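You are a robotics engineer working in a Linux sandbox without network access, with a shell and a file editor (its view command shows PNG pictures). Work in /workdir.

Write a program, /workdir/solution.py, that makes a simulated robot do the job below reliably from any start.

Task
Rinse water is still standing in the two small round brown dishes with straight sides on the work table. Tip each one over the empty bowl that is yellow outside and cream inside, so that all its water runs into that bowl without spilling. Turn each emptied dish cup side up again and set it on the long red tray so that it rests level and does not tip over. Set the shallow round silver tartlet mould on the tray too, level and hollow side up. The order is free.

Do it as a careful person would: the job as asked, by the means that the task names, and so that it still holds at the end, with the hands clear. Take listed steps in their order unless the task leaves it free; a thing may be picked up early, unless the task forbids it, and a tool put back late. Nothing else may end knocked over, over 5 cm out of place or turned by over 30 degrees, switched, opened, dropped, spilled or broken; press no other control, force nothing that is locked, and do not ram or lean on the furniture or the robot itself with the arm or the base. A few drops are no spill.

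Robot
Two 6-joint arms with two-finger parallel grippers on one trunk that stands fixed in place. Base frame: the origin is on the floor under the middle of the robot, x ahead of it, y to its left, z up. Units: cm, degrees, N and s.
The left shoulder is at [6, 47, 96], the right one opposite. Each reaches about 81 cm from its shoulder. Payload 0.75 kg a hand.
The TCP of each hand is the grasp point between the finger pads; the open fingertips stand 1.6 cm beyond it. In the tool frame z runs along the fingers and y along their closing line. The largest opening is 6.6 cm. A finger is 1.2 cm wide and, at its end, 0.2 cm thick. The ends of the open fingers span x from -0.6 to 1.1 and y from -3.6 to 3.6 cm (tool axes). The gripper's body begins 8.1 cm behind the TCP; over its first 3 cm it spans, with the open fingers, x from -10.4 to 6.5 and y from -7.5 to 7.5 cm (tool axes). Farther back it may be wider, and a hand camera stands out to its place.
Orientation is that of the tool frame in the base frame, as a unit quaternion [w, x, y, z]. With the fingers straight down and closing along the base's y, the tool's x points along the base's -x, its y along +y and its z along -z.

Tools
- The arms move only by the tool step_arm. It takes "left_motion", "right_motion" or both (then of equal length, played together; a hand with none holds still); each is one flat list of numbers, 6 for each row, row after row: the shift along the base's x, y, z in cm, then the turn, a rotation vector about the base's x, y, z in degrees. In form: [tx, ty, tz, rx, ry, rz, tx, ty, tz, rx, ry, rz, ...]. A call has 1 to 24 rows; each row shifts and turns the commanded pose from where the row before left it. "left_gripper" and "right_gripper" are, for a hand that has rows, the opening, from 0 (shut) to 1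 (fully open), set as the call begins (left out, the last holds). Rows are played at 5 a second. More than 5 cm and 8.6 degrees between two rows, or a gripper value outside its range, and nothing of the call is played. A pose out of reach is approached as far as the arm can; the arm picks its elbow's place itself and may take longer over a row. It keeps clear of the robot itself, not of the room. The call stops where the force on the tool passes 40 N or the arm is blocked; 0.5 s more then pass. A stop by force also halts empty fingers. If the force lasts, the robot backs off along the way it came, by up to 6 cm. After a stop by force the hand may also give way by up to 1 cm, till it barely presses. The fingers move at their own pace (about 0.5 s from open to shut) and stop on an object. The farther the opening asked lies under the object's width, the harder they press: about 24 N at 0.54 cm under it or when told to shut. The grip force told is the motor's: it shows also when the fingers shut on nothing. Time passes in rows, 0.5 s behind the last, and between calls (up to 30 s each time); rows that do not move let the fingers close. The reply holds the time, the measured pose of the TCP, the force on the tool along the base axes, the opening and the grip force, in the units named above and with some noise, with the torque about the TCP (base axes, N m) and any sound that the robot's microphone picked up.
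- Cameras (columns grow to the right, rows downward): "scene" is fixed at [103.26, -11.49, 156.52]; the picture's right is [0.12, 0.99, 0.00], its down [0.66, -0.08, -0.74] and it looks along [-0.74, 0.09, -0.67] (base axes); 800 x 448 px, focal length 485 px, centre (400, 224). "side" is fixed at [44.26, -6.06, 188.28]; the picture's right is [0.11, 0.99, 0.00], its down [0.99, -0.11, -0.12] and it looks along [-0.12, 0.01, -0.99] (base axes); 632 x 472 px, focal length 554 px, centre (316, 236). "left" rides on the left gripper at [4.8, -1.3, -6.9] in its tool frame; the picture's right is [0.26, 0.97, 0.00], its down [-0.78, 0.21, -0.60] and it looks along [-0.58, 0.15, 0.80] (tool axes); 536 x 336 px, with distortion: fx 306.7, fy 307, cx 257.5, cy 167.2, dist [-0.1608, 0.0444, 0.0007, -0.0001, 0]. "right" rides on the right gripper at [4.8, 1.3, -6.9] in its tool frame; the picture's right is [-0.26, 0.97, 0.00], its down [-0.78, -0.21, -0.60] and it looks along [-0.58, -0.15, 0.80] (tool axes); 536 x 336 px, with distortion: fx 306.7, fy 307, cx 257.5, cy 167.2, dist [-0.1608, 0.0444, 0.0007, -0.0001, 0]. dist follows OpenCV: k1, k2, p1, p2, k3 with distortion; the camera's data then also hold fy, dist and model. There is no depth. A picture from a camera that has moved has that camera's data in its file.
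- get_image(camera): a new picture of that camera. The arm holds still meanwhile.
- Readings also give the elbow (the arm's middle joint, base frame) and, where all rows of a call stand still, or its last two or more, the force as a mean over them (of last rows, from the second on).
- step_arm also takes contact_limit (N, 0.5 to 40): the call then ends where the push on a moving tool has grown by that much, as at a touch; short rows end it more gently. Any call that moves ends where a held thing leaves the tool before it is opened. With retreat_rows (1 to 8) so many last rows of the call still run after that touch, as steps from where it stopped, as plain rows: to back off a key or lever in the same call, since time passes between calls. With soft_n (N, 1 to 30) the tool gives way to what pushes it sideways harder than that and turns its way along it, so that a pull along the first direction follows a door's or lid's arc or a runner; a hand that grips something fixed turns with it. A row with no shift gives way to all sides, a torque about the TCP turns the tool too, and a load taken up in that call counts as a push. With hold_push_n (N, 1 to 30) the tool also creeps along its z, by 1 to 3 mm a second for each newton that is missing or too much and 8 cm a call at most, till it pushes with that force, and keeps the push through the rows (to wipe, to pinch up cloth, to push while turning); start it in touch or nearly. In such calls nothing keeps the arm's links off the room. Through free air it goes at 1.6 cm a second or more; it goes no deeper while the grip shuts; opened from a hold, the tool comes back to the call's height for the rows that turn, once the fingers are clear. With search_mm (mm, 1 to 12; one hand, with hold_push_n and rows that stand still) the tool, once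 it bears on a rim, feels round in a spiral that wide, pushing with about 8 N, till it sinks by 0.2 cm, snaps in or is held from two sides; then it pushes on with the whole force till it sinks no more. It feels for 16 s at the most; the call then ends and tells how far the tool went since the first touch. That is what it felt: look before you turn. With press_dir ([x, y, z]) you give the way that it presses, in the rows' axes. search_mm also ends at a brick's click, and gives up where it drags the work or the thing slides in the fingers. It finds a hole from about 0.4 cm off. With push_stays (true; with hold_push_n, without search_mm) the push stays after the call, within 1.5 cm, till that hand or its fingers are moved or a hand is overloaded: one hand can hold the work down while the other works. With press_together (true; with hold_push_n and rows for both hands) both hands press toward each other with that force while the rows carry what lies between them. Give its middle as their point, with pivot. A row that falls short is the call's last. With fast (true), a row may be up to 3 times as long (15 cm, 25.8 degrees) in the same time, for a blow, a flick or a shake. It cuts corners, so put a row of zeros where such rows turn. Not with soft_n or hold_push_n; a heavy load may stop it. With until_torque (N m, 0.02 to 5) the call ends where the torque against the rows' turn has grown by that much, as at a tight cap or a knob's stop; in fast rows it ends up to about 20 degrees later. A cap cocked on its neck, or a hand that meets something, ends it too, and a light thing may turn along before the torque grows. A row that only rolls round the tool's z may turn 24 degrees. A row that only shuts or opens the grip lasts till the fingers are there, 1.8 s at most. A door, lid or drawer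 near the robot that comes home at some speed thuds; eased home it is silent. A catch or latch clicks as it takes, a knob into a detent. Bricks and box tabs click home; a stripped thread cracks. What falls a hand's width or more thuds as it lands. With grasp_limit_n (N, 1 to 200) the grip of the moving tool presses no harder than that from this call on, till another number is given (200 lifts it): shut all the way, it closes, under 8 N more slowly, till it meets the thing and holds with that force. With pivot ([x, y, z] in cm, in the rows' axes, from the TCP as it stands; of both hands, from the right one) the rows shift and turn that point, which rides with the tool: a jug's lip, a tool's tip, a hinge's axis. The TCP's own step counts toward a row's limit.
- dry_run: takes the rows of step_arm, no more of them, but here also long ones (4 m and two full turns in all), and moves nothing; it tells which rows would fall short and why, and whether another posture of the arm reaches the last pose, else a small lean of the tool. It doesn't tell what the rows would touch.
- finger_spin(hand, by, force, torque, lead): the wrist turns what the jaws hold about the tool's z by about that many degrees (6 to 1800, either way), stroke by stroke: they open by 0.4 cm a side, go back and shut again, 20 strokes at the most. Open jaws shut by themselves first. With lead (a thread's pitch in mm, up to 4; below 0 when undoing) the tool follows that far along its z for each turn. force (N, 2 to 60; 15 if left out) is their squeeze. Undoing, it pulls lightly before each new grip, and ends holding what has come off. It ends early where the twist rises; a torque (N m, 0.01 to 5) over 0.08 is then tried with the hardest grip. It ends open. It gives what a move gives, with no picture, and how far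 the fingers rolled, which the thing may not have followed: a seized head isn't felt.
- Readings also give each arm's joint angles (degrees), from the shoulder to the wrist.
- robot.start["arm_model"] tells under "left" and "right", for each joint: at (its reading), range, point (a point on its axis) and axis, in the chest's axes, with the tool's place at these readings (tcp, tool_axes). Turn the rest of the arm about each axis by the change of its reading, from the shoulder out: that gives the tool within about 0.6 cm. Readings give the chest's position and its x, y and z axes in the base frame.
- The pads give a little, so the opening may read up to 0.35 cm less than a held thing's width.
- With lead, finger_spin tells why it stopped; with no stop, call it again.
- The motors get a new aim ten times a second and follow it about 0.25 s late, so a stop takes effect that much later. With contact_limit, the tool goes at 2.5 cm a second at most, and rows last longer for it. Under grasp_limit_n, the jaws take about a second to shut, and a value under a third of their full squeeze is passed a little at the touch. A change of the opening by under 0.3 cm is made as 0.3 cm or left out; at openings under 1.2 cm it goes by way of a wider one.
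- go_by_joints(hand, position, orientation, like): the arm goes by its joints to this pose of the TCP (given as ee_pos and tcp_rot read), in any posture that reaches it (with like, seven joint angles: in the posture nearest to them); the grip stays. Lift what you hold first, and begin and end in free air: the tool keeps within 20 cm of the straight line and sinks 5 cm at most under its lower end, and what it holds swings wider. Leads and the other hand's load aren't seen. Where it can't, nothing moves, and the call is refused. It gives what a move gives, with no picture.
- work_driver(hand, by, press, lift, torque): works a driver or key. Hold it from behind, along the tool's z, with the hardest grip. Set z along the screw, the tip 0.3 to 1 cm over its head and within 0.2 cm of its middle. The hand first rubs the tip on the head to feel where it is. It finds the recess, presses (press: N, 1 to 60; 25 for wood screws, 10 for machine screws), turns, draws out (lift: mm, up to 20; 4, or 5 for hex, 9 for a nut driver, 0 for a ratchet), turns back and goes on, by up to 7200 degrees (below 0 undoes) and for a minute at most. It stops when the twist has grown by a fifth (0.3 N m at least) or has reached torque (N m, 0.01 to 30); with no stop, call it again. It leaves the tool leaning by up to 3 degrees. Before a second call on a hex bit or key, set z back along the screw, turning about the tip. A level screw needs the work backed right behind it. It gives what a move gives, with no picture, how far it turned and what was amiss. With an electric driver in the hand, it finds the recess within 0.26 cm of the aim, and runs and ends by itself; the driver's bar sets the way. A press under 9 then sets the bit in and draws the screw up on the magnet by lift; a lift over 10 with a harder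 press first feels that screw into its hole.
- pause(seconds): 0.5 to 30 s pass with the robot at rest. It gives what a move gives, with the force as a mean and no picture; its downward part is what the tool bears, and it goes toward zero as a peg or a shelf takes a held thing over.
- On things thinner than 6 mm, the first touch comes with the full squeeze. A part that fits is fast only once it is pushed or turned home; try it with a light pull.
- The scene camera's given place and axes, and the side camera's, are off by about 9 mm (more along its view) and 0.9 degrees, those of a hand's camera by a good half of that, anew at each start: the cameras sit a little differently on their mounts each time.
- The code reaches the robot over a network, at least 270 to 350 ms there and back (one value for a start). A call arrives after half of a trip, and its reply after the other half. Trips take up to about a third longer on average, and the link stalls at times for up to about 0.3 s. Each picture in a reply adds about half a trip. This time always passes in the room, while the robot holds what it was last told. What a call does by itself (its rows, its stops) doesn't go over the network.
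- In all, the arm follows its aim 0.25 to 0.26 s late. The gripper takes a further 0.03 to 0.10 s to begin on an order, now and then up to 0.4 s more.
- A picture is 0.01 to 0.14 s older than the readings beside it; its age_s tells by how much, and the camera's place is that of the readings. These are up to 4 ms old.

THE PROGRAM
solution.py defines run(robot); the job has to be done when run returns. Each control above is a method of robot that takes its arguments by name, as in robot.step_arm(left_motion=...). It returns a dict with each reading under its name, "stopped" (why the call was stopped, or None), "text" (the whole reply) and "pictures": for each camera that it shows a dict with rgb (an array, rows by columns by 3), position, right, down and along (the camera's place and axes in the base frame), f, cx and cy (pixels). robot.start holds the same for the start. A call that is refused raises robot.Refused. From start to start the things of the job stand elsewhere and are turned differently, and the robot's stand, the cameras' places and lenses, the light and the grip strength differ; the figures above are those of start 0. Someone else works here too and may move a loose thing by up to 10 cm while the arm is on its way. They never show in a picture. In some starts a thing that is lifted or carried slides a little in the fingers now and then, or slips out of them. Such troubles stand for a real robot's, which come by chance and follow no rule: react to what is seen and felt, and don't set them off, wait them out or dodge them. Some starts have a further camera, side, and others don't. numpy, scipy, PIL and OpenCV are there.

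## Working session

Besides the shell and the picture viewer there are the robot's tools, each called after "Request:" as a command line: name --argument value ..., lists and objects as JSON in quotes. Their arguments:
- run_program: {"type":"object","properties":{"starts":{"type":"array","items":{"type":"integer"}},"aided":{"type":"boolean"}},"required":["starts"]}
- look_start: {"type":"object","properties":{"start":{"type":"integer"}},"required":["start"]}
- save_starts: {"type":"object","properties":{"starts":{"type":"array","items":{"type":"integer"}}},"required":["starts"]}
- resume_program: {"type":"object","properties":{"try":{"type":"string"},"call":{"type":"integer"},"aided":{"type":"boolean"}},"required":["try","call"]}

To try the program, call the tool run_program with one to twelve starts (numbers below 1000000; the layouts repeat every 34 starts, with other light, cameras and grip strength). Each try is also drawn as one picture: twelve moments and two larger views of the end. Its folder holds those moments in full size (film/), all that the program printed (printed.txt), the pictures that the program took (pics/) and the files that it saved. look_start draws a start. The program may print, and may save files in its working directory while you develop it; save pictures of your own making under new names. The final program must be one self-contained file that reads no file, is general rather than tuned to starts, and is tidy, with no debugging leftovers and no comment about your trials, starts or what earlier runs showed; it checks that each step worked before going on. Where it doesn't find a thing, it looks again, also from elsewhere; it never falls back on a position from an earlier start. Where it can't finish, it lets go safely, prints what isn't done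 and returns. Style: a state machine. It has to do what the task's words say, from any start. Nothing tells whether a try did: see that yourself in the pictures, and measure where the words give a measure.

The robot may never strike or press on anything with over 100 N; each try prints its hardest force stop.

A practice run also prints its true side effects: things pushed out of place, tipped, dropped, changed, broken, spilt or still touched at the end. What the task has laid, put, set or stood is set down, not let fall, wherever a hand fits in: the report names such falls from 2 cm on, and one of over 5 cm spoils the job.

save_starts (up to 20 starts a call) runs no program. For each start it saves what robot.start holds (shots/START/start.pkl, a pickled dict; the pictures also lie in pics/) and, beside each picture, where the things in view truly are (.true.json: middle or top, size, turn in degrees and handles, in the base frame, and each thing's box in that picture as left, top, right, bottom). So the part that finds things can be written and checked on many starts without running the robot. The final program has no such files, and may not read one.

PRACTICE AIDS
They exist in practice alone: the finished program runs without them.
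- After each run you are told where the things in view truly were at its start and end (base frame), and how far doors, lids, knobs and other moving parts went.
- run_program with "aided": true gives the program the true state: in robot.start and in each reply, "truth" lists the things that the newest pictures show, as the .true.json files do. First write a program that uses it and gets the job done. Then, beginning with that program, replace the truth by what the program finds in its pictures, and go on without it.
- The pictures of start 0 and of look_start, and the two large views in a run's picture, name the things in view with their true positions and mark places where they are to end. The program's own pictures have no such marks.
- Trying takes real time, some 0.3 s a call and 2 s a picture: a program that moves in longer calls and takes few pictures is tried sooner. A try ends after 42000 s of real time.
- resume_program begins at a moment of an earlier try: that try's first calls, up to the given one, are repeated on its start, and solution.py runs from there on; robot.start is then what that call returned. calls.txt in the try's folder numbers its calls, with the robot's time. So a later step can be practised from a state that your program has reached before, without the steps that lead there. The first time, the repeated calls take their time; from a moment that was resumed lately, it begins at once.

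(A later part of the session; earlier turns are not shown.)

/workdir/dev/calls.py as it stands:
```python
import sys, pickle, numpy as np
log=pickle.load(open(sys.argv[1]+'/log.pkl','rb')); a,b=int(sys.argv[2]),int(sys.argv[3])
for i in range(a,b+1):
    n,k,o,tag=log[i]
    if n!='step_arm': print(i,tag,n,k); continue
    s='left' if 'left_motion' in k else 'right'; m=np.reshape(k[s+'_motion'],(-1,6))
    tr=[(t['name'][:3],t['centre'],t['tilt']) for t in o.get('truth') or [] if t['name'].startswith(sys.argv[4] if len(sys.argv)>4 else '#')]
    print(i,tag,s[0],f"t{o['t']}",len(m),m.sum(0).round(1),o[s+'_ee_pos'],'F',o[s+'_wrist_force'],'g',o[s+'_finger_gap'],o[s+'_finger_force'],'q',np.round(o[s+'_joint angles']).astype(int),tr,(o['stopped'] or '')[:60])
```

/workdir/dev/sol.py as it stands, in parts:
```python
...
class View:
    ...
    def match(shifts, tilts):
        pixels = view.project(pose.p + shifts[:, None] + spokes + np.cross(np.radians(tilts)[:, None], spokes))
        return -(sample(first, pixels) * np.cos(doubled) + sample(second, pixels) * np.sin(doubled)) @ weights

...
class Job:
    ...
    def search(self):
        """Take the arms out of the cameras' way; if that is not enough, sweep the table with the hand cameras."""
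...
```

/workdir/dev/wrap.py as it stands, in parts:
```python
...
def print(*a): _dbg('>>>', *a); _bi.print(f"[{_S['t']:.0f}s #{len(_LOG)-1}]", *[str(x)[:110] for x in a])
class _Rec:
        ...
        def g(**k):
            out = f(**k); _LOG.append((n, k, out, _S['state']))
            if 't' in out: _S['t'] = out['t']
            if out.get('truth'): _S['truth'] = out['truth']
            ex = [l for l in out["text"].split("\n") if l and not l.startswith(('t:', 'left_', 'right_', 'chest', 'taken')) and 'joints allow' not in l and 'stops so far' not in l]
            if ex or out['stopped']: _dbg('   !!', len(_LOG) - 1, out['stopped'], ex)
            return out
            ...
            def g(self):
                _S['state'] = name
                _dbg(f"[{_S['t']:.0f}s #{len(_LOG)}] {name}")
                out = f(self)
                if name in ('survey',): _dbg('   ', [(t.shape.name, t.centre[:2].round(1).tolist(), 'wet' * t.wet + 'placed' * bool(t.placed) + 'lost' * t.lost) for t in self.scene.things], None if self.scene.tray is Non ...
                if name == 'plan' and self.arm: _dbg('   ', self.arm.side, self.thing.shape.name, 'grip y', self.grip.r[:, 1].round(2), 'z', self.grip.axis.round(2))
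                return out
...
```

```bash
cd /workdir && cat dev/evalslide.py; cat dev/slides.py; ls runs; grep -h "hold #" runs/011_*/debug.txt runs/012_*/debug.txt | wc -l
cat > dev/holds.py <<'E'
import sys,re,glob,numpy as np
for d in sorted(sum([glob.glob(a) for a in sys.argv[1:]],[])):
    first=None; state=''
    for l in open(d+'/debug.txt'):
        m=re.match(r'\[(\d+)s #(\d+)\] (\w+)',l)
        if m: state=m.group(3)
        if ' grip y' in l: shape=l.split()[1]
        m=re.search(r'hold #(\d+) \[([^\]]*)\] tilt (\d+) gap (\S+)(?: err \[([^\]]*)\])?',l)
        if not m: continue
        v=np.array(m.group(2).split(),float); e=np.array(m.group(5).split(),float) if m.group(5) else np.zeros(3)
        if state=='grasp': first=v; e0=e; continue
        b=v.argmax(); g=v-first
        if (b>0 and v[b]>v[0]+0.15 and g[b]>g[0]+0.5) or np.linalg.norm(e-e0)>1.5:
            print(d[5:],shape,state,m.group(1),'first',first,'now',v,'tilt',m.group(3),'gap',m.group(4),'de',(e-e0).round(1))
E
python dev/holds.py 'runs/011_*' 'runs/012_*'
```

```text
import sys, pickle, glob, numpy as np, time
sys.path.insert(0,'dev')
from sol import *
SLIDES=np.arange(0.0,2.5,0.6)
def slide_matches(view, pose, tool):
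    shifts, turns = np.array([0.4, 0.0, 0.3])[:, None] * pose.r.T, np.array([5.0, 5.0, 9.0])[:, None] * pose.r.T
    best = []
    for slide in SLIDES:
        slid = pose.shifted(-slide * pose.axis)
        match = edge_matcher(view, DISH, slid, 0.11)
        def score(rows):
            rows = np.tanh(rows)
            tilts = rows[:, 3:] @ turns
            return match(rows[:, :3] @ shifts + np.cross(np.radians(tilts), slid.p - tool.apply(PAD)), tilts)
        best.append(score(maximise(score, np.zeros(6), np.full(6, 0.7), 5)[None])[0])
    return np.array(best)
for run in sys.argv[1:]:
    fits=pickle.load(open(run+'/fits.pkl','rb')); log=pickle.load(open(run+'/log.pkl','rb')); last=-1
    for f in fits:
        if f['kind'] not in('fit_pinched',) or f['shape']!='dish' or f['call']==last: continue
        last=f['call']; tool=Pose(*f['tool'])
        if f['state']=='grasp': nominal=tool.inverse()@Pose(*f['prior'])
        if f['state']=='recover': continue
        v=View(log[last][2]['pictures'][f['side']]); v.origin,v.axes=f['origin'],f['axes']; v.mask_fingers(tool,f['gap'])
        t=time.time(); P=slide_matches(v,tool@nominal,tool)
        if f['state']=='grasp': ref=P; continue
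        c=P-ref; ev=c-c[0]
        print(f'{ev[2:].max():+.2f} {P[2:].max()-P[0]:+.2f}',run[-11:],last,f"{f['state']:9}",P.round(1),ref.round(1),f'{time.time()-t:.1f}',flush=True)
import sys, pickle, numpy as np
from scipy.spatial.transform import Rotation as R
for run in sys.argv[1:]:
    log=pickle.load(open(run+'/log.pkl','rb')); line=''
    for i,(n,k,o,tag) in enumerate(log):
        if n!='step_arm': continue
        s='left' if 'left_motion' in k else 'right'
        if k.get(s+'_gripper')==0: 
            if line: print(line)
            line=f'{run[-7:]} {s[0]} #{i}'; t0=o['t']; on=True; prev=None
        if not line or not on: continue
        if k.get(s+'_gripper',0)>0 or tag=='place': on=False; continue
        p=np.array(o[s+'_ee_pos']); w,x,y,z=o[s+'_tcp_rot']; r=R.from_quat([x,y,z,w]).as_matrix()
        T=[t for t in o['truth'] if t['name'][:3] in('ram','tar')]
        if not T: continue
        t=min(T,key=lambda t:np.linalg.norm(t['centre']-p)); d=(t['centre']-p)@r
        if prev is None: line+=' '+t['name'][:3]+str(d.round(1))
        else: line+=f" |{tag[:6]} {o['t']-t0:.0f}s {d[2]-prev[2]:+.1f} g{o[s+'_finger_gap']:.2f}"
        prev=d if prev is None else prev
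    print(line)
003_start0
004_start0
008_start0
009_start1
009_start2
009_start3
009_start4
009_start5
009_start6
009_start7
009_start9
010_start12
010_start15
010_start19
010_start24
010_start27
010_start31
010_start33
010_start4
010_start5
010_start6
010_start7
010_start8
011_start210
011_start211
011_start212
011_start214
011_start215
011_start217
011_start218
011_start220
011_start221
011_start223
011_start228
011_start235
012_start210
012_start212
012_start217
012_start222
012_start223
012_start224
012_start225
012_start226
012_start227
012_start229
012_start230
012_start232
441
011_start210 dish over_bowl 96 first [1.8 1.1 0.7 0.8 0.9] now [1.8 1.1 0.3 0.4 0.6] tilt 1 gap 0.77 de [ 1.2 -0.1  0.9]
011_start210 dish pour 99 first [1.8 1.1 0.7 0.8 0.9] now [2.  1.2 0.8 0.9 0.9] tilt 19 gap 0.77 de [ 1.6 -0.4  0.7]
011_start210 dish pour 101 first [1.8 1.1 0.7 0.8 0.9] now [2.2 1.7 1.1 0.6 0.6] tilt 69 gap 0.77 de [ 1.5 -0.4 -0.3]
011_start210 dish over_tray 106 first [1.8 1.1 0.7 0.8 0.9] now [1.7 1.4 0.7 0.7 0.8] tilt 2 gap 0.77 de [ 1.5 -0.4  0.9]
011_start211 mould lift 15 first [1.5 0.8 0.8 0.8 0.8] now [1.3 1.4 1.4 1.4 1. ] tilt 2 gap 0.0 de [-0.7  0.1  2.4]
011_start211 dish pour 80 first [1.1 0.8 0.6 1.1 1.4] now [0.8 0.7 1.7 1.7 1.6] tilt 17 gap 0.43 de [-0.9  0.3  0.4]
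011_start211 dish pour 82 first [1.1 0.8 0.6 1.1 1.4] now [0.9 1.1 1.1 1.  0.8] tilt 67 gap 0.43 de [-0.9  0.4  0. ]
011_start211 dish pour 133 first [1.9 1.4 0.7 0.6 0.9] now [2.1 1.8 1.4 0.7 0.5] tilt 68 gap 0.36 de [-1.1  0.  -1.5]
011_start212 mould lift 14 first [0.6 0.7 0.7 0.7 0.7] now [1.6 1.7 1.6 1.7 1.8] tilt 1 gap 0.0 de [-2.2  2.3  5.5]
011_start214 mould lift 17 first [1.5 1.4 1.5 1.4 1.2] now [0.6 0.7 0.8 0.8 0.8] tilt 1 gap 0.0 de [-0.2 -0.1  3.2]
011_start215 dish pour 100 first [1.4 1.6 1.  0.8 1.3] now [1.9 1.8 1.7 0.8 0.8] tilt 68 gap 0.31 de [-1.9 -0.4 -2. ]
011_start217 dish over_tray 68 first [1.5 1.  0.6 0.6 0.8] now [1.3 1.5 1.2 0.6 0.5] tilt 2 gap 0.33 de [-0.5 -0.1 -0.2]
011_start217 dish over_bowl 122 first [1.7 1.4 0.8 1.1 1.1] now [1.3 1.2 1.3 1.8 2.3] tilt 1 gap 0.3 de [0.3 0.5 3.4]
011_start217 dish pour 126 first [1.7 1.4 0.8 1.1 1.1] now [1.4 1.2 1.  2.  2.6] tilt 18 gap 0.3 de [1.4 0.3 3.4]
011_start217 dish pour 128 first [1.7 1.4 0.8 1.1 1.1] now [0.6 0.4 0.4 1.7 2.5] tilt 68 gap 0.3 de [ 3.2 -0.2  1.5]
011_start218 dish pour 69 first [1.2 1.3 0.7 0.6 0.8] now [1.5 1.3 0.8 0.3 0.4] tilt 68 gap 0.46 de [-0.5  0.8 -1.6]
011_start220 dish pour 60 first [1.4 1.  0.4 0.4 0.6] now [1.8 1.1 0.7 1.  1. ] tilt 19 gap 0.78 de [ 1.  -1.3  0.5]
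011_start220 dish pour 62 first [1.4 1.  0.4 0.4 0.6] now [1.6 1.4 0.7 0.5 0.6] tilt 68 gap 0.78 de [ 2.  -1.4  1.2]
011_start221 dish pour 64 first [1.8 1.8 0.8 0.8 0.9] now [1.8 1.8 1.3 0.5 0.5] tilt 68 gap 0.4 de [-1.4  0.6 -1.6]
011_start223 mould lift 14 first [0.5 0.5 0.7 0.6 0.6] now [2.  2.3 2.4 2.3 2.1] tilt 3 gap 0.0 de [-3.  -0.6  5.5]
011_start223 mould over_tray 16 first [0.5 0.5 0.7 0.6 0.6] now [0.8 0.7 0.6 0.6 0.4] tilt 2 gap 0.0 de [  8.2 -17.5   6.6]
011_start228 dish over_bowl 93 first [2.1 1.7 0.7 1.3 1.3] now [1.2 1.6 1.7 1.5 1.1] tilt 1 gap 0.31 de [-0.2  0.4  1. ]
011_start228 dish pour 96 first [2.1 1.7 0.7 1.3 1.3] now [0.9 2.1 2.1 1.7 1.6] tilt 19 gap 0.31 de [0.  0.1 0.7]
011_start228 dish pour 98 first [2.1 1.7 0.7 1.3 1.3] now [0.4 2.2 2.1 1.8 1.1] tilt 69 gap 0.31 de [ 0.3 -0.2 -0.4]
011_start228 dish pour 101 first [2.1 1.7 0.7 1.3 1.3] now [1.  1.7 1.6 1.4 1.1] tilt 3 gap 0.31 de [-0.3  0.4  0.9]
011_start228 dish over_tray 103 first [2.1 1.7 0.7 1.3 1.3] now [1.3 1.9 2.  1.7 1.1] tilt 1 gap 0.31 de [-0.2  0.2  1. ]
011_start235 dish pour 69 first [1.7 1.4 0.5 0.6 0.6] now [1.9 1.3 1.3 0.6 0.6] tilt 69 gap 0.71 de [-1.9 -1.7  0. ]
011_start235 dish over_tray 74 first [1.7 1.4 0.5 0.6 0.6] now [1.8 1.3 0.4 0.6 0.7] tilt 2 gap 0.71 de [-0.9 -0.9 -0.8]
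011_start235 dish pour 114 first [1.  0.5 0.3 0.9 1.2] now [1.1 0.7 1.3 1.1 1.2] tilt 19 gap 0.65 de [-0.1 -0.3 -0.6]
011_start235 dish pour 116 first [1.  0.5 0.3 0.9 1.2] now [1.  0.9 0.3 0.4 0.4] tilt 69 gap 0.63 de [-1.3 -0.3 -2.1]
012_start210 dish over_bowl 99 first [1.8 1.1 0.6 0.7 0.9 0.8] now [1.8 1.1 0.3 0.3 0.6 0.6] tilt 1 gap 0.77 de [ 1.2 -0.2  0.9]
012_start210 dish pour 102 first [1.8 1.1 0.6 0.7 0.9 0.8] now [2.1 1.4 0.7 0.8 0.8 0.8] tilt 17 gap 0.77 de [ 1.6 -0.5  0.8]
012_start210 dish pour 104 first [1.8 1.1 0.6 0.7 0.9 0.8] now [2.2 1.5 0.8 0.7 0.8 0.7] tilt 69 gap 0.77 de [ 1.4 -0.5 -0.3]
012_start210 dish pour 107 first [1.8 1.1 0.6 0.7 0.9 0.8] now [1.8 1.1 0.3 0.6 0.7 0.8] tilt 3 gap 0.77 de [ 1.3 -0.1  1. ]
012_start210 dish over_tray 109 first [1.8 1.1 0.6 0.7 0.9 0.8] now [1.7 1.3 0.5 0.5 0.8 0.9] tilt 2 gap 0.77 de [ 1.4 -0.4  0.9]
012_start225 dish pour 60 first [1.7 1.5 0.7 0.9 1.  1.1] now [1.7 1.4 1.  0.5 0.5 0.7] tilt 68 gap 0.65 de [-1.5 -0.5 -0.8]
012_start226 dish over_bowl 90 first [2.1 1.6 0.8 0.9 1.1 1.4] now [1.7 2.2 2.  0.9 0.8 0.9] tilt 1 gap 0.33 de [ 0.  -0.2  1.3]
012_start226 dish pour 93 first [2.1 1.6 0.8 0.9 1.1 1.4] now [1.3 2.1 2.1 1.2 0.6 0.7] tilt 17 gap 0.33 de [ 0.4 -0.3  1.4]
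012_start226 dish pour 95 first [2.1 1.6 0.8 0.9 1.1 1.4] now [1.8 2.2 2.2 1.6 0.5 0.4] tilt 69 gap 0.33 de [ 1.1 -0.8  0.3]
012_start226 dish pour 98 first [2.1 1.6 0.8 0.9 1.1 1.4] now [1.4 1.6 1.5 1.  0.9 0.8] tilt 3 gap 0.3 de [-0.1 -0.3  1.4]
012_start226 dish over_tray 100 first [2.1 1.6 0.8 0.9 1.1 1.4] now [1.3 1.8 2.2 1.7 1.2 0.7] tilt 1 gap 0.3 de [ 0.  -0.5  1.4]
012_start227 dish pour 101 first [1.8 1.1 0.8 0.8 1.  1.1] now [2.  1.6 1.2 0.8 0.5 0.4] tilt 68 gap 0.71 de [-0.3 -0.7 -1.5]
012_start230 dish pour 116 first [1.8 1.5 1.  1.  1.2 1. ] now [1.7 1.4 0.9 2.1 1.8 1.4] tilt 17 gap 0.3 de [ 0.3  0.2 -0.5]
012_start230 dish recover 117 first [1.8 1.5 1.  1.  1.2 1. ] now [1.7 1.3 1.7 2.  1.7 1.4] tilt 17 gap 0.3 de [ 0.3  0.2 -0.4]
012_start232 dish pour 111 first [1.3 1.2 1.1 1.2 1.2 1.1] now [1.3 1.3 1.6 1.8 1.4 1.2] tilt 16 gap 0.32 de [0.1 0.5 0. ]
```

```bash
cd /workdir && cat > dev/shifts.py <<'E'
import sys,pickle,numpy as np,glob
for d in sorted(sum([glob.glob(a) for a in sys.argv[1:]],[])):
    log=pickle.load(open(d+'/log.pkl','rb')); last={}
    for i,(n,k,o,tag) in enumerate(log):
        for t in o.get('truth') or []:
            if t['name'][:4] in('yell','serv'):
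                c=np.array(t['centre']); nm=t['name'][:4]
                if nm in last and (np.linalg.norm(c-last[nm])>0.15 or t['tilt']>1):
                    s='left' if 'left_motion' in k else 'right'
                    print(d[5:],i,tag,nm,(c-last[nm]).round(1),t['tilt'],n,len(k.get(s+'_motion',[]))//6,o.get(s+'_wrist_force'),k.get(s+'_gripper'))
                    last[nm]=c
                last.setdefault(nm,c)
E
python dev/shifts.py 'runs/012_*'; python dev/calls.py runs/012_start232 56 68 ram
```

```text
012_start210 42 place serv [-0.3  0.3  0. ] 0 step_arm 8 [16.2, -10.1, -4.7] None
012_start217 40 place serv [-0.3  0.4  0. ] 0 step_arm 8 [14.9, -10.3, -5.2] None
012_start217 86 place serv [ 0.1 -0.2  0. ] 0 step_arm 3 [-5.2, 4.8, 12.3] None
012_start224 37 place serv [-0.2  0.1  0. ] 0 step_arm 5 [-0.9, 1.6, 1.3] 0.30303030303030304
012_start224 38 place serv [-0.2  0.3  0. ] 0 step_arm 8 [13.6, -9.1, -5.2] None
012_start226 33 place serv [-0.1  0.2  0. ] 0 step_arm 5 [8.8, -4.5, 5.7] 0.30303030303030304
012_start226 34 place serv [-0.3  0.4  0. ] 0 step_arm 8 [15.0, -9.8, -4.8] None
012_start232 38 place serv [-0.3  0.3  0. ] 0 step_arm 8 [14.4, -8.7, -5.3] None
012_start232 64 pour yell [-0.2 -0.3  0. ] 0 step_arm 24 [1.7, -2.6, 4.1] None
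56 lift l t90.5 8 [0.  0.  4.1 0.  0.  0. ] [32.86, 9.38, 85.56] F [0.1, 0.3, -12.6] g 0.79 33.3 q [ 46  19   0 112  43  31 -78] [('ram', [36.1, 9.3, 84.1], 1), ('ram', [33.2, -28.1, 82.1], 0)] 
57 lift get_image {'camera': 'left'}
58 over_bowl l t94.9 14 [ -1.8 -17.7   6.7  -0.   -0.   40. ] [31.48, -8.58, 93.71] F [-6.9, 22.0, -4.4] g 0.79 32.8 q [ 70  35   0  68 -18  48  28] [('ram', [34.4, -6.3, 92.6], 4), ('ram', [33.2, -28.1, 82.1], 0)] 
59 over_bowl get_image {'camera': 'left'}
60 over_bowl get_image {'camera': 'side'}
61 over_bowl get_image {'camera': 'scene'}
62 pour l t99.2 6 [  0.    0.   -1.5 -10.3  12.3  -0. ] [31.35, -8.8, 90.73] F [8.3, -18.7, -0.4] g 0.79 32.9 q [65 35  0 74  2 38 18] [('ram', [33.8, -6.7, 88.5], 12), ('ram', [33.2, -28.1, 82.1], 0)] 
63 pour get_image {'camera': 'left'}
64 pour l t105.6 24 [  3.    2.5   2.1 -33.4  39.8   0. ] [34.53, -6.53, 94.88] F [1.7, -2.6, 4.1] g 0.79 33.2 q [ 47  35   0  84  85  50 -36] [('ram', [34.4, -6.4, 90.8], 65), ('ram', [33.2, -28.1, 82.1], 0)] 
65 pour get_image {'camera': 'left'}
66 pour l t112.0 24 [  4.3   3.6   3.2 -27.   32.2  -0. ] [38.55, -2.99, 97.59] F [-11.7, 9.4, 4.5] g 0.79 33.4 q [ 40  46   0  84 116  80 -34] [('ram', [36.2, -4.5, 94.2], 107), ('ram', [33.2, -28.1, 82.1], 0)] 
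67 pour l t117.3 21 [ -7.3  -6.1  -3.8  70.7 -84.3  -0. ] [31.5, -8.75, 93.75] F [-6.0, 19.0, -2.1] g 0.79 32.8 q [ 70  35   0  68 -18  48  28] [('ram', [34.4, -6.5, 92.6], 4), ('ram', [33.2, -28.1, 82.1], 0)] 
68 pour get_image {'camera': 'left'}
```

View /workdir/runs/012_start232/film.png

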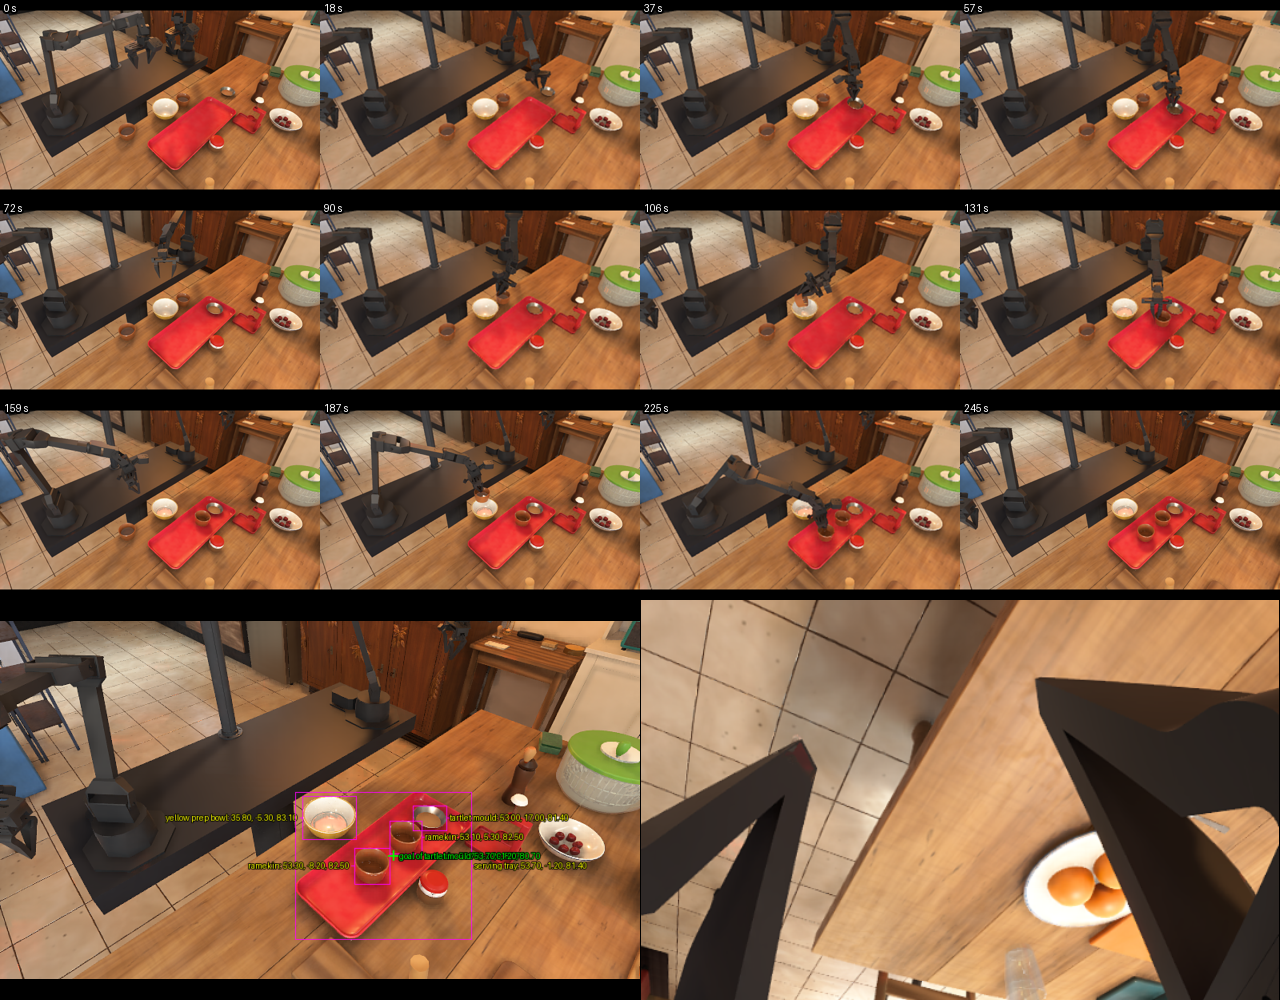

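```bash
cd /workdir && cat dev/pourgeo.py; for a in 0.3 1.5 2.5; do python dev/pourgeo.py $a; done; python dev/calls.py runs/012_start232 22 41 tar; python dev/calls.py runs/012_start226 26 36 tar
```

```text
import sys, numpy as np
sys.path.insert(0,'dev')
from sol import *
from scipy.spatial import cKDTree
T=(0,24,45,70,90,110); H=(6.2,3.5,1.9,1.9,2.8,4.2); A=float(sys.argv[1])
prof=[(np.interp(d,(0,2,4,5.3,5.7),(6.8,6.1,5.0,3.6,0)),d) for d in np.linspace(0,5.7,30)]
bowl=cKDTree(np.vstack([r*circle(120)-d*UP for r,d in prof]+[7*circle(120),6.4*circle(120)]))
dish=np.vstack([(4.07-0.37*s)*circle(60)-4.2*s*UP for s in np.linspace(0,1,8)]+[r*circle(40)-4.2*UP for r in (0,1,2,3)])
g=np.array(list(product(np.linspace(-3,3,7),np.linspace(-7.5,7.5,11),np.linspace(-11.1,-8.1,4))))
g2=np.array(list(product(np.linspace(-10.4,6.5,17),(-3,0,3),(-8.1,-10,-12))))
hand=np.vstack([g,g2,hand_points(0.7)])
for lean in (22,32):
    grip=rim_grip(DISH,1,lean); print('lean',lean)
    for t in (0,12,24,35,45,58,70,80,90,100,110):
        out=[]
        for ex in (0,-2,2):
            pose=Pose(np.array([-A-ex,0,np.interp(t,T,H)-0.4]))@Pose(np.zeros(3),turn([0.,-t,0.]))@Pose(np.array([DISH.rim,0,0]))
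            hp=(pose@grip).apply(hand)
            out.append(f'dish {bowl.query(pose.apply(dish))[0].min():.1f} hand {bowl.query(hp)[0].min():.1f}')
        print(t,' | '.join(out),'lowest hand over table',round(hp[:,2].min()+6.1,1))
lean 22
0 dish 1.6 hand 2.9 | dish 1.6 hand 3.5 | dish 1.9 hand 2.8 lowest hand over table 8.9
12 dish 1.3 hand 3.1 | dish 0.9 hand 3.9 | dish 1.8 hand 3.2 lowest hand over table 9.2
24 dish 0.9 hand 3.4 | dish 0.2 hand 4.2 | dish 1.7 hand 3.5 lowest hand over table 9.5
35 dish 0.8 hand 4.1 | dish 0.1 hand 4.7 | dish 1.8 hand 4.2 lowest hand over table 10.1
45 dish 0.8 hand 4.6 | dish 0.1 hand 5.0 | dish 1.9 hand 4.8 lowest hand over table 10.7
58 dish 1.5 hand 5.3 | dish 0.3 hand 5.3 | dish 2.6 hand 5.6 lowest hand over table 11.4
70 dish 2.1 hand 4.4 | dish 0.7 hand 4.3 | dish 3.2 hand 4.9 lowest hand over table 10.4
80 dish 2.9 hand 4.0 | dish 1.7 hand 3.8 | dish 4.0 hand 4.6 lowest hand over table 9.9
90 dish 3.7 hand 3.4 | dish 2.8 hand 3.2 | dish 4.4 hand 4.2 lowest hand over table 9.3
100 dish 4.9 hand 2.9 | dish 4.2 hand 2.6 | dish 4.9 hand 3.9 lowest hand over table 8.5
110 dish 6.0 hand 2.3 | dish 5.4 hand 1.7 | dish 5.4 hand 3.5 lowest hand over table 7.2
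lean 32
0 dish 1.6 hand 2.8 | dish 1.6 hand 3.5 | dish 1.9 hand 2.8 lowest hand over table 8.9
12 dish 1.3 hand 3.1 | dish 0.9 hand 3.9 | dish 1.8 hand 3.2 lowest hand over table 9.2
24 dish 0.9 hand 3.4 | dish 0.2 hand 4.2 | dish 1.7 hand 3.5 lowest hand over table 9.5
35 dish 0.8 hand 4.0 | dish 0.1 hand 4.7 | dish 1.8 hand 4.1 lowest hand over table 10.1
45 dish 0.8 hand 4.6 | dish 0.1 hand 5.0 | dish 1.9 hand 4.8 lowest hand over table 10.7
58 dish 1.5 hand 4.7 | dish 0.3 hand 4.7 | dish 2.6 hand 5.1 lowest hand over table 10.8
70 dish 2.1 hand 4.0 | dish 0.7 hand 3.9 | dish 3.2 hand 4.5 lowest hand over table 10.0
80 dish 2.9 hand 3.8 | dish 1.7 hand 3.5 | dish 4.0 hand 4.4 lowest hand over table 9.6
90 dish 3.7 hand 3.4 | dish 2.8 hand 3.2 | dish 4.4 hand 4.1 lowest hand over table 9.3
100 dish 4.9 hand 3.0 | dish 4.2 hand 2.7 | dish 4.9 hand 3.9 lowest hand over table 8.5
110 dish 6.0 hand 2.4 | dish 5.4 hand 1.8 | dish 5.4 hand 3.5 lowest hand over table 7.4
lean 22
0 dish 1.6 hand 2.8 | dish 1.6 hand 3.0 | dish 2.7 hand 3.3 lowest hand over table 8.9
12 dish 1.6 hand 3.1 | dish 1.1 hand 3.3 | dish 2.4 hand 3.5 lowest hand over table 9.2
24 dish 1.3 hand 3.4 | dish 0.6 hand 3.6 | dish 2.3 hand 3.9 lowest hand over table 9.5
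35 dish 1.4 hand 4.0 | dish 0.5 hand 4.2 | dish 2.4 hand 4.6 lowest hand over table 10.1
45 dish 1.4 hand 4.6 | dish 0.4 hand 4.6 | dish 2.5 hand 5.3 lowest hand over table 10.7
58 dish 2.2 hand 5.5 | dish 1.0 hand 5.3 | dish 3.1 hand 6.0 lowest hand over table 11.4
70 dish 2.8 hand 4.6 | dish 1.6 hand 4.3 | dish 3.2 hand 5.5 lowest hand over table 10.4
80 dish 3.6 hand 4.3 | dish 2.3 hand 3.8 | dish 3.5 hand 5.3 lowest hand over table 9.9
90 dish 4.5 hand 3.8 | dish 3.3 hand 3.3 | dish 3.7 hand 5.0 lowest hand over table 9.3
100 dish 5.2 hand 3.4 | dish 4.6 hand 2.7 | dish 4.2 hand 4.8 lowest hand over table 8.5
110 dish 5.7 hand 2.9 | dish 5.9 hand 2.0 | dish 4.8 hand 4.4 lowest hand over table 7.2
lean 32
0 dish 1.6 hand 2.8 | dish 1.6 hand 2.9 | dish 2.7 hand 3.3 lowest hand over table 8.9
12 dish 1.6 hand 3.1 | dish 1.1 hand 3.3 | dish 2.4 hand 3.4 lowest hand over table 9.2
24 dish 1.3 hand 3.4 | dish 0.6 hand 3.6 | dish 2.3 hand 3.8 lowest hand over table 9.5
35 dish 1.4 hand 4.0 | dish 0.5 hand 4.2 | dish 2.4 hand 4.6 lowest hand over table 10.1
45 dish 1.4 hand 4.6 | dish 0.4 hand 4.6 | dish 2.5 hand 5.3 lowest hand over table 10.7
58 dish 2.2 hand 4.9 | dish 1.0 hand 4.7 | dish 3.1 hand 5.5 lowest hand over table 10.8
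70 dish 2.8 hand 4.3 | dish 1.6 hand 3.9 | dish 3.2 hand 5.0 lowest hand over table 10.0
80 dish 3.6 hand 4.1 | dish 2.3 hand 3.6 | dish 3.5 hand 5.0 lowest hand over table 9.6
90 dish 4.5 hand 3.8 | dish 3.3 hand 3.3 | dish 3.7 hand 4.8 lowest hand over table 9.3
100 dish 5.2 hand 3.5 | dish 4.6 hand 2.8 | dish 4.2 hand 4.7 lowest hand over table 8.5
110 dish 5.7 hand 3.0 | dish 5.9 hand 2.1 | dish 4.8 hand 4.4 lowest hand over table 7.4
lean 22
0 dish 2.0 hand 2.9 | dish 1.6 hand 2.9 | dish 2.8 hand 3.9 lowest hand over table 8.9
12 dish 1.9 hand 3.2 | dish 1.3 hand 3.1 | dish 2.9 hand 3.9 lowest hand over table 9.2
24 dish 1.8 hand 3.5 | dish 0.9 hand 3.4 | dish 2.7 hand 4.3 lowest hand over table 9.5
35 dish 1.9 hand 4.2 | dish 0.9 hand 4.0 | dish 2.8 hand 5.1 lowest hand over table 10.1
45 dish 2.0 hand 4.9 | dish 0.9 hand 4.6 | dish 2.4 hand 5.9 lowest hand over table 10.7
58 dish 2.7 hand 5.7 | dish 1.6 hand 5.3 | dish 2.4 hand 6.4 lowest hand over table 11.4
70 dish 3.3 hand 5.0 | dish 2.2 hand 4.4 | dish 2.4 hand 6.0 lowest hand over table 10.4
80 dish 4.1 hand 4.7 | dish 3.0 hand 4.0 | dish 2.7 hand 5.9 lowest hand over table 9.9
90 dish 4.3 hand 4.4 | dish 3.9 hand 3.5 | dish 3.1 hand 5.7 lowest hand over table 9.3
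100 dish 4.8 hand 4.1 | dish 5.1 hand 3.0 | dish 3.6 hand 5.5 lowest hand over table 8.5
110 dish 5.3 hand 3.6 | dish 6.0 hand 2.4 | dish 4.2 hand 5.2 lowest hand over table 7.2
lean 32
0 dish 2.0 hand 2.9 | dish 1.6 hand 2.8 | dish 2.8 hand 3.9 lowest hand over table 8.9
12 dish 1.9 hand 3.2 | dish 1.3 hand 3.1 | dish 2.9 hand 3.9 lowest hand over table 9.2
24 dish 1.8 hand 3.5 | dish 0.9 hand 3.4 | dish 2.7 hand 4.3 lowest hand over table 9.5
35 dish 1.9 hand 4.2 | dish 0.9 hand 4.0 | dish 2.8 hand 5.1 lowest hand over table 10.1
45 dish 2.0 hand 4.8 | dish 0.9 hand 4.6 | dish 2.4 hand 5.6 lowest hand over table 10.7
58 dish 2.7 hand 5.1 | dish 1.6 hand 4.8 | dish 2.4 hand 5.9 lowest hand over table 10.8
70 dish 3.3 hand 4.6 | dish 2.2 hand 4.0 | dish 2.4 hand 5.6 lowest hand over table 10.0
80 dish 4.1 hand 4.5 | dish 3.0 hand 3.8 | dish 2.7 hand 5.5 lowest hand over table 9.6
90 dish 4.3 hand 4.2 | dish 3.9 hand 3.4 | dish 3.1 hand 5.5 lowest hand over table 9.3
100 dish 4.8 hand 4.0 | dish 5.1 hand 3.0 | dish 3.6 hand 5.4 lowest hand over table 8.5
110 dish 5.3 hand 3.7 | dish 6.0 hand 2.5 | dish 4.2 hand 5.1 lowest hand over table 7.4
22 over_tray l t37.2 10 [  4.4 -15.5   0.2   0.    0.  -40. ] [49.05, 20.06, 85.9] F [-11.3, 8.1, 2.4] g 0.47 32.7 q [ 32  24   0  99   1  33 -89] [('tar', [52.4, 17.6, 84.6], 3)] 
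23 over_tray get_image {'camera': 'left'}
24 over_tray get_image {'camera': 'side'}
25 over_tray get_image {'camera': 'scene'}
26 place l t40.3 1 [ 0.   0.  -0.5  0.  -0.  -0. ] [49.2, 19.94, 85.5] F [-8.1, 5.0, 3.6] g 0.47 33.1 q [ 32  25   0  99   1  32 -89] [('tar', [52.5, 17.5, 84.2], 3)] 
27 place l t42.3 6 [ 0.5 -0.5 -1.7  0.  -0.   0. ] [49.64, 19.57, 83.58] F [-11.8, 8.3, 3.2] g 0.47 32.7 q [ 32  28   0  98   1  30 -89] [('tar', [52.9, 17.1, 82.3], 3)] 
28 place l t43.8 3 [ 0.   0.  -0.3  0.  -0.   0. ] [49.68, 19.52, 83.39] F [-10.3, 7.0, 4.3] g 0.47 32.4 q [ 32  28   0  98   1  30 -89] [('tar', [53.0, 17.1, 82.1], 3)] 
29 place l t45.2 3 [ 0.   0.  -0.3  0.  -0.   0. ] [49.74, 19.47, 83.1] F [-10.7, 6.8, 4.0] g 0.47 32.8 q [ 32  29   0  98   2  30 -89] [('tar', [53.0, 17.0, 81.8], 3)] 
30 place l t46.7 3 [ 0.   0.  -0.3  0.   0.   0. ] [49.82, 19.41, 82.93] F [-7.8, 4.9, 4.2] g 0.47 33.0 q [ 32  29   0  98   2  29 -89] [('tar', [53.1, 16.9, 81.6], 3)] 
31 place l t48.1 3 [ 0.   0.  -0.3  0.   0.   0. ] [49.94, 19.33, 82.82] F [-7.7, 4.5, 5.3] g 0.47 32.8 q [ 32  29   0  98   2  29 -89] [('tar', [53.2, 16.9, 81.5], 3)] 
32 place l t49.5 3 [ 0.   0.  -0.3 -0.  -0.   0. ] [50.03, 19.28, 82.71] F [-6.6, 4.3, 7.3] g 0.47 33.3 q [ 32  30   0  98   2  28 -89] [('tar', [53.3, 16.8, 81.5], 2)] 
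33 place l t51.0 3 [ 0.   0.  -0.3  0.   0.   0. ] [50.16, 19.17, 82.53] F [-2.6, 1.5, 8.5] g 0.43 33.0 q [ 32  30   0  98   2  28 -89] [('tar', [53.4, 16.7, 81.4], 1)] 
34 place l t52.4 3 [ 0.   0.  -0.3  0.   0.   0. ] [50.21, 19.12, 82.44] F [-3.0, 2.4, 10.2] g 0.47 32.6 q [ 32  30   0  98   2  27 -89] [('tar', [53.5, 16.7, 81.4], 0)] 
35 place l t53.8 3 [ 0.   0.  -0.3  0.   0.   0. ] [50.32, 19.07, 82.44] F [-2.5, 1.9, 12.9] g 0.43 33.2 q [ 32  30   0  98   2  27 -89] [('tar', [53.6, 16.6, 81.4], 0)] 
36 place l t55.4 4 [ 0.   0.   1.4 -0.   0.  -0. ] [50.07, 19.21, 82.46] F [-0.6, 0.8, -0.3] g 0.47 33.3 q [ 32  30   0  98   2  28 -89] [('tar', [53.4, 16.8, 81.4], 0)] 
37 place l t57.4 5 [0. 0. 0. 0. 0. 0.] [50.02, 19.23, 82.54] F [-1.4, 1.3, 0.4] g 1.91 0.2 q [ 32  30   0  98   2  28 -89] [('tar', [53.2, 16.9, 81.4], 0)] 
38 place l t59.9 8 [-1.9  1.3  6.5  0.   0.   0. ] [48.14, 20.37, 87.78] F [14.4, -8.7, -5.3] g 1.94 0.1 q [ 32  22   0 100   2  36 -89] [('tar', [53.0, 17.0, 81.4], 0)] 
39 inspect l t61.8 5 [ 3.   3.7  3.3  0.   0.  -0. ] [50.75, 24.15, 91.07] F [-6.6, 2.0, -6.1] g 6.59 0.2 q [ 26  19   0  96   5  43 -97] [('tar', [53.0, 17.0, 81.4], 0)] 
40 inspect get_image {'camera': 'left'}
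41 survey get_image {'camera': 'side'}
26 place l t42.7 3 [ 0.   0.  -0.3 -0.  -0.   0. ] [51.68, 15.42, 83.17] F [-14.9, 8.2, 3.7] g 0.52 32.6 q [31 36  0 85 18 38 49] [('tar', [53.4, 12.0, 82.1], 0)] 
27 place l t44.2 3 [ 0.   0.  -0.3  0.  -0.   0. ] [51.8, 15.35, 83.02] F [-8.5, 5.9, 4.4] g 0.52 32.8 q [31 36  0 85 18 38 48] [('tar', [53.5, 11.9, 82.0], 1)] 
28 place l t45.6 3 [ 0.   0.  -0.3  0.  -0.   0. ] [51.84, 15.31, 82.76] F [-7.7, 5.4, 3.9] g 0.52 33.0 q [31 36  0 85 18 38 48] [('tar', [53.6, 11.9, 81.7], 1)] 
29 place l t47.0 3 [ 0.   0.  -0.3 -0.  -0.   0. ] [51.9, 15.29, 82.43] F [-5.7, 3.4, 4.5] g 0.52 33.4 q [31 37  0 85 18 37 48] [('tar', [53.6, 11.8, 81.4], 1)] 
30 place l t48.5 3 [ 0.   0.  -0.3  0.  -0.   0. ] [51.95, 15.2, 82.41] F [-4.6, 3.8, 7.5] g 0.52 33.3 q [31 37  0 85 19 37 48] [('tar', [53.7, 11.8, 81.4], 1)] 
31 place l t49.9 3 [ 0.   0.  -0.3  0.  -0.   0. ] [52.07, 15.15, 82.37] F [-5.6, 3.2, 9.0] g 0.52 32.8 q [31 37  0 85 19 36 48] [('tar', [53.8, 11.7, 81.4], 1)] 
32 place l t51.5 4 [ 0.   0.   0.9 -0.  -0.   0. ] [52.02, 15.18, 82.38] F [-1.7, 0.9, 0.1] g 0.52 32.7 q [31 37  0 85 19 37 48] [('tar', [53.7, 11.7, 81.4], 1)] 
33 place l t53.6 5 [0. 0. 0. 0. 0. 0.] [51.98, 15.13, 82.51] F [8.8, -4.5, 5.7] g 2.04 0.1 q [31 37  0 85 18 37 48] [('tar', [53.6, 11.9, 81.4], 0)] 
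34 place l t56.0 8 [-1.4  2.   6.5  0.  -0.   0. ] [50.37, 17.11, 87.28] F [15.0, -9.8, -4.8] g 2.04 0.0 q [30 29  0 88 17 43 50] [('tar', [53.2, 12.2, 81.4], 0)] 
35 inspect l t57.9 5 [-2.5 -4.9  4.3  0.   0.   0. ] [47.89, 12.63, 91.06] F [0.2, 2.2, -9.5] g 6.59 0.0 q [36 27  0 84 12 49 61] [('tar', [53.2, 12.2, 81.4], 0)] 
36 inspect get_image {'camera': 'left'}
```

```bash
cd /workdir && cat dev/lags.py; python dev/lags.py runs/012_* | head -70
```

```text
# lag of the lip (reading minus command) through every pour: forward, sideways, up, tilt
import sys, pickle, numpy as np
sys.path.insert(0,'dev')
from sol import *
def rd(o,s):
    w,x,y,z=o[s+'_tcp_rot']; return Pose(np.array(o[s+'_ee_pos'],float),Rotation.from_quat([x,y,z,w]).as_matrix())
for run in sys.argv[1:]:
    log=pickle.load(open(run+'/log.pkl','rb')); fits={f['call']:f for f in pickle.load(open(run+'/fits.pkl','rb'))}
    cmd={s:rd(log[0][2],s) for s in('left','right')}; line=''; lip=None
    for i,(n,k,o,tag) in enumerate(log):
        f=fits.get(i)
        if f and f['kind']=='fit_pinched' and f['state']=='lift':
            pose=Pose(*f['pose']); tool=Pose(*f['tool']); lip=tool.inverse().apply(pose.apply(np.array([-4.07,0,0]))); back=tool.r.T@pose.r[:,1]
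        if n=='go_by_joints': cmd[k['hand']]=rd(o,k['hand'])
        if n!='step_arm': continue
        s='left' if 'left_motion' in k else 'right'; c=cmd[s]
        for row in np.reshape(k[s+'_motion'],(-1,6)): c=Pose(c.p+row[:3],turn(row[3:])@c.r)
        r=rd(o,s); cmd[s]=r if o['stopped'] else c
        if tag in('over_bowl','pour'):
            side=unit(c.r@back*FLAT); fw=np.cross(UP,side); d=r.apply(lip)-c.apply(lip)
            if tag=='over_bowl': line+=f"\n  {s[0]} reach {flat_distance(c.p,np.array([6,47*(1 if s=='left' else -1),0])):.0f}"
            line+=f" | {d@fw:4.1f} {d@side:4.1f} {d[2]:4.1f} {-turn_vector(r.r@c.r.T)@side:4.1f}"
    print(run[5:],line)
012_start210 
  r reach 49 |  0.1  0.5 -1.7  0.8 | -0.0  0.3 -0.5  0.8 | -0.1  0.7 -0.1  0.8 | -0.2  0.5  0.1  0.8 |  0.3  0.3 -1.5  1.0
  r reach 48 |  0.2  0.7 -0.2  1.0 | -0.2  0.7 -0.2  1.1 | -0.4  0.7 -0.2  0.9 | -0.2  0.4 -0.0  1.3 |  0.2  0.5 -1.6  1.9
012_start212 
  l reach 61 |  0.1 -0.5 -0.6  0.8 | -0.1 -0.6 -2.2  0.1 | -0.1 -0.3  0.1  0.2 | -0.3 -0.5 -0.3  0.4 |  0.2 -0.5 -0.4  0.8
  r reach 51 |  0.1  0.6 -0.2  0.8 |  0.0  0.2  0.5  0.3 | -0.0  0.7 -0.2  0.1 | -0.3  0.5  0.0  0.6 |  0.1  0.3 -1.7  1.3
012_start217 
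  l reach 58 |  0.1 -0.8 -0.6  0.7 | -0.2 -0.2  0.0  0.3 | -0.2 -0.6 -0.6  0.0 | -0.4 -0.4 -0.4  0.6 |  0.1 -0.7 -2.2  0.8
  r reach 54 |  0.3  0.8 -0.0  1.1 | -0.1  0.4  0.2  0.7 | -0.2  0.6 -0.1  0.6 | -0.3  0.3 -0.2  0.7 |  0.1  0.5 -2.0  1.1
012_start222 
  r reach 50 |  0.0  0.3 -1.7  1.7 | -0.2  0.4 -0.0  0.8 | -0.3  0.5 -0.1  1.0 | -0.3  0.2  0.0  1.2 |  0.0  0.4 -1.7  2.2
  r reach 51 |  0.1  0.5  0.0  1.0 | -0.2  0.1  0.4  0.8 | -0.2  0.6 -0.0  0.8 | -0.4  0.3  0.0  1.1 |  0.1  0.2 -1.4  1.2
012_start223 
  r reach 44 |  0.1  0.4 -1.3  1.5 | -0.1  0.7 -0.2  0.7 | -0.0  0.6 -0.1  0.5 | -0.2  0.4 -0.2  0.8 |  0.2  0.5 -1.5  2.0
  r reach 46 |  0.4  0.6 -0.2  1.2 |  0.1  0.4  0.0  0.6 | -0.0  0.7 -0.2  0.8 | -0.2  0.4 -0.1  0.9 |  0.4  0.4 -1.4  1.5
012_start224 
  l reach 57 |  0.0 -0.8 -0.6  0.8 | -0.1 -0.5  0.0  0.3 | -0.3 -0.7 -0.5  0.2 | -0.2 -0.6 -0.4  0.5 |  0.0 -0.8 -2.6  0.9
  r reach 55 |  0.2  0.4 -0.3  0.8 | -0.0  0.3 -1.1  0.1 | -0.1  0.1  0.1  0.1 | -0.4  0.2 -0.1  0.3 |  0.3  0.3 -0.4  1.3
012_start225 
  l reach 60 |  0.1 -0.4 -0.6  0.8 | -0.2 -0.1 -0.1  0.5 | -0.2 -0.5 -0.6  0.4 | -0.3 -0.3 -0.5  0.6 |  0.1 -0.5 -2.2  1.0
  r reach 51 |  0.0  0.5 -0.2  0.9 | -0.1  0.2  0.4  0.4 | -0.2  0.6 -0.1  0.6 | -0.4  0.3  0.0  0.9 |  0.0  0.4 -1.7  1.4
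012_start226 
  r reach 51 | -0.1  0.3 -2.0  1.3 | -0.3  0.7 -0.3  0.7 | -0.4  0.5 -0.3  0.8 | -0.3  0.3 -0.3  0.6 |  0.0  0.2 -1.9  1.7
  r reach 52 |  0.0  0.7 -0.4  1.2 | -0.2  0.2  0.2  0.7 | -0.3  0.7 -0.4  0.7 | -0.2  0.4 -0.2  1.0 |  0.0  0.5 -1.8  1.6
012_start227 
  l reach 60 |  0.3 -0.5 -0.6  0.7 | -0.0 -0.1 -0.0  0.5 | -0.0 -0.4 -0.6  0.3 | -0.2 -0.4 -0.5  0.5 |  0.1 -0.6 -2.7  0.7
  r reach 52 |  0.3  0.5 -0.6  0.9 | -0.0  0.2  0.3  0.6 | -0.1  0.6 -0.2  0.4 | -0.2  0.4 -0.2  0.8 |  0.1  0.3 -1.7  1.4
012_start229 
  l reach 61 |  0.2 -0.5 -0.6  1.1 | -0.0 -0.2  0.1  0.6 | -0.2 -0.5 -0.4  0.5 | -0.2 -0.4 -0.5  0.6 |  0.1 -0.5 -2.1  1.0
  r reach 51 |  0.1  0.6  0.0  1.1 | -0.1  0.2  0.6  0.8 | -0.3  0.7  0.0  0.7 | -0.4  0.5  0.2  0.7 |  0.1  0.4 -1.5  1.3
012_start230 
  l reach 61 |  0.2 -0.6 -0.5  0.2 | -0.0 -0.5 -2.2 -0.4 | -0.2 -0.2  0.0 -0.2 | -0.3 -0.4 -0.5  0.1 |  0.1 -0.3 -0.4  0.6
  r reach 51 |  0.1  0.6 -0.3  1.1 | -0.1  0.1  0.3  0.7
  r reach 50 | -0.0  0.7 -0.4  1.2 | -0.4  0.7 -0.4  0.7 | -0.4  0.7 -0.3  0.6 | -0.4  0.5 -0.2  0.8 | -0.1  0.6 -1.9  1.5
012_start232 
  l reach 62 |  0.2 -0.5 -0.7  0.8 | -0.0 -0.5 -2.0 -0.0 | -0.1 -0.2 -0.1  0.2 | -0.4 -0.5 -0.5  0.3 |  0.1 -0.4 -0.6  0.7
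  r reach 51 |  0.2  0.6 -0.2  0.9 |  0.1  0.0  0.5  0.4 | -0.1  0.6 -0.2  0.7 | -0.2  0.4 -0.0  0.7 |  0.2  0.4 -1.5  1.4
```

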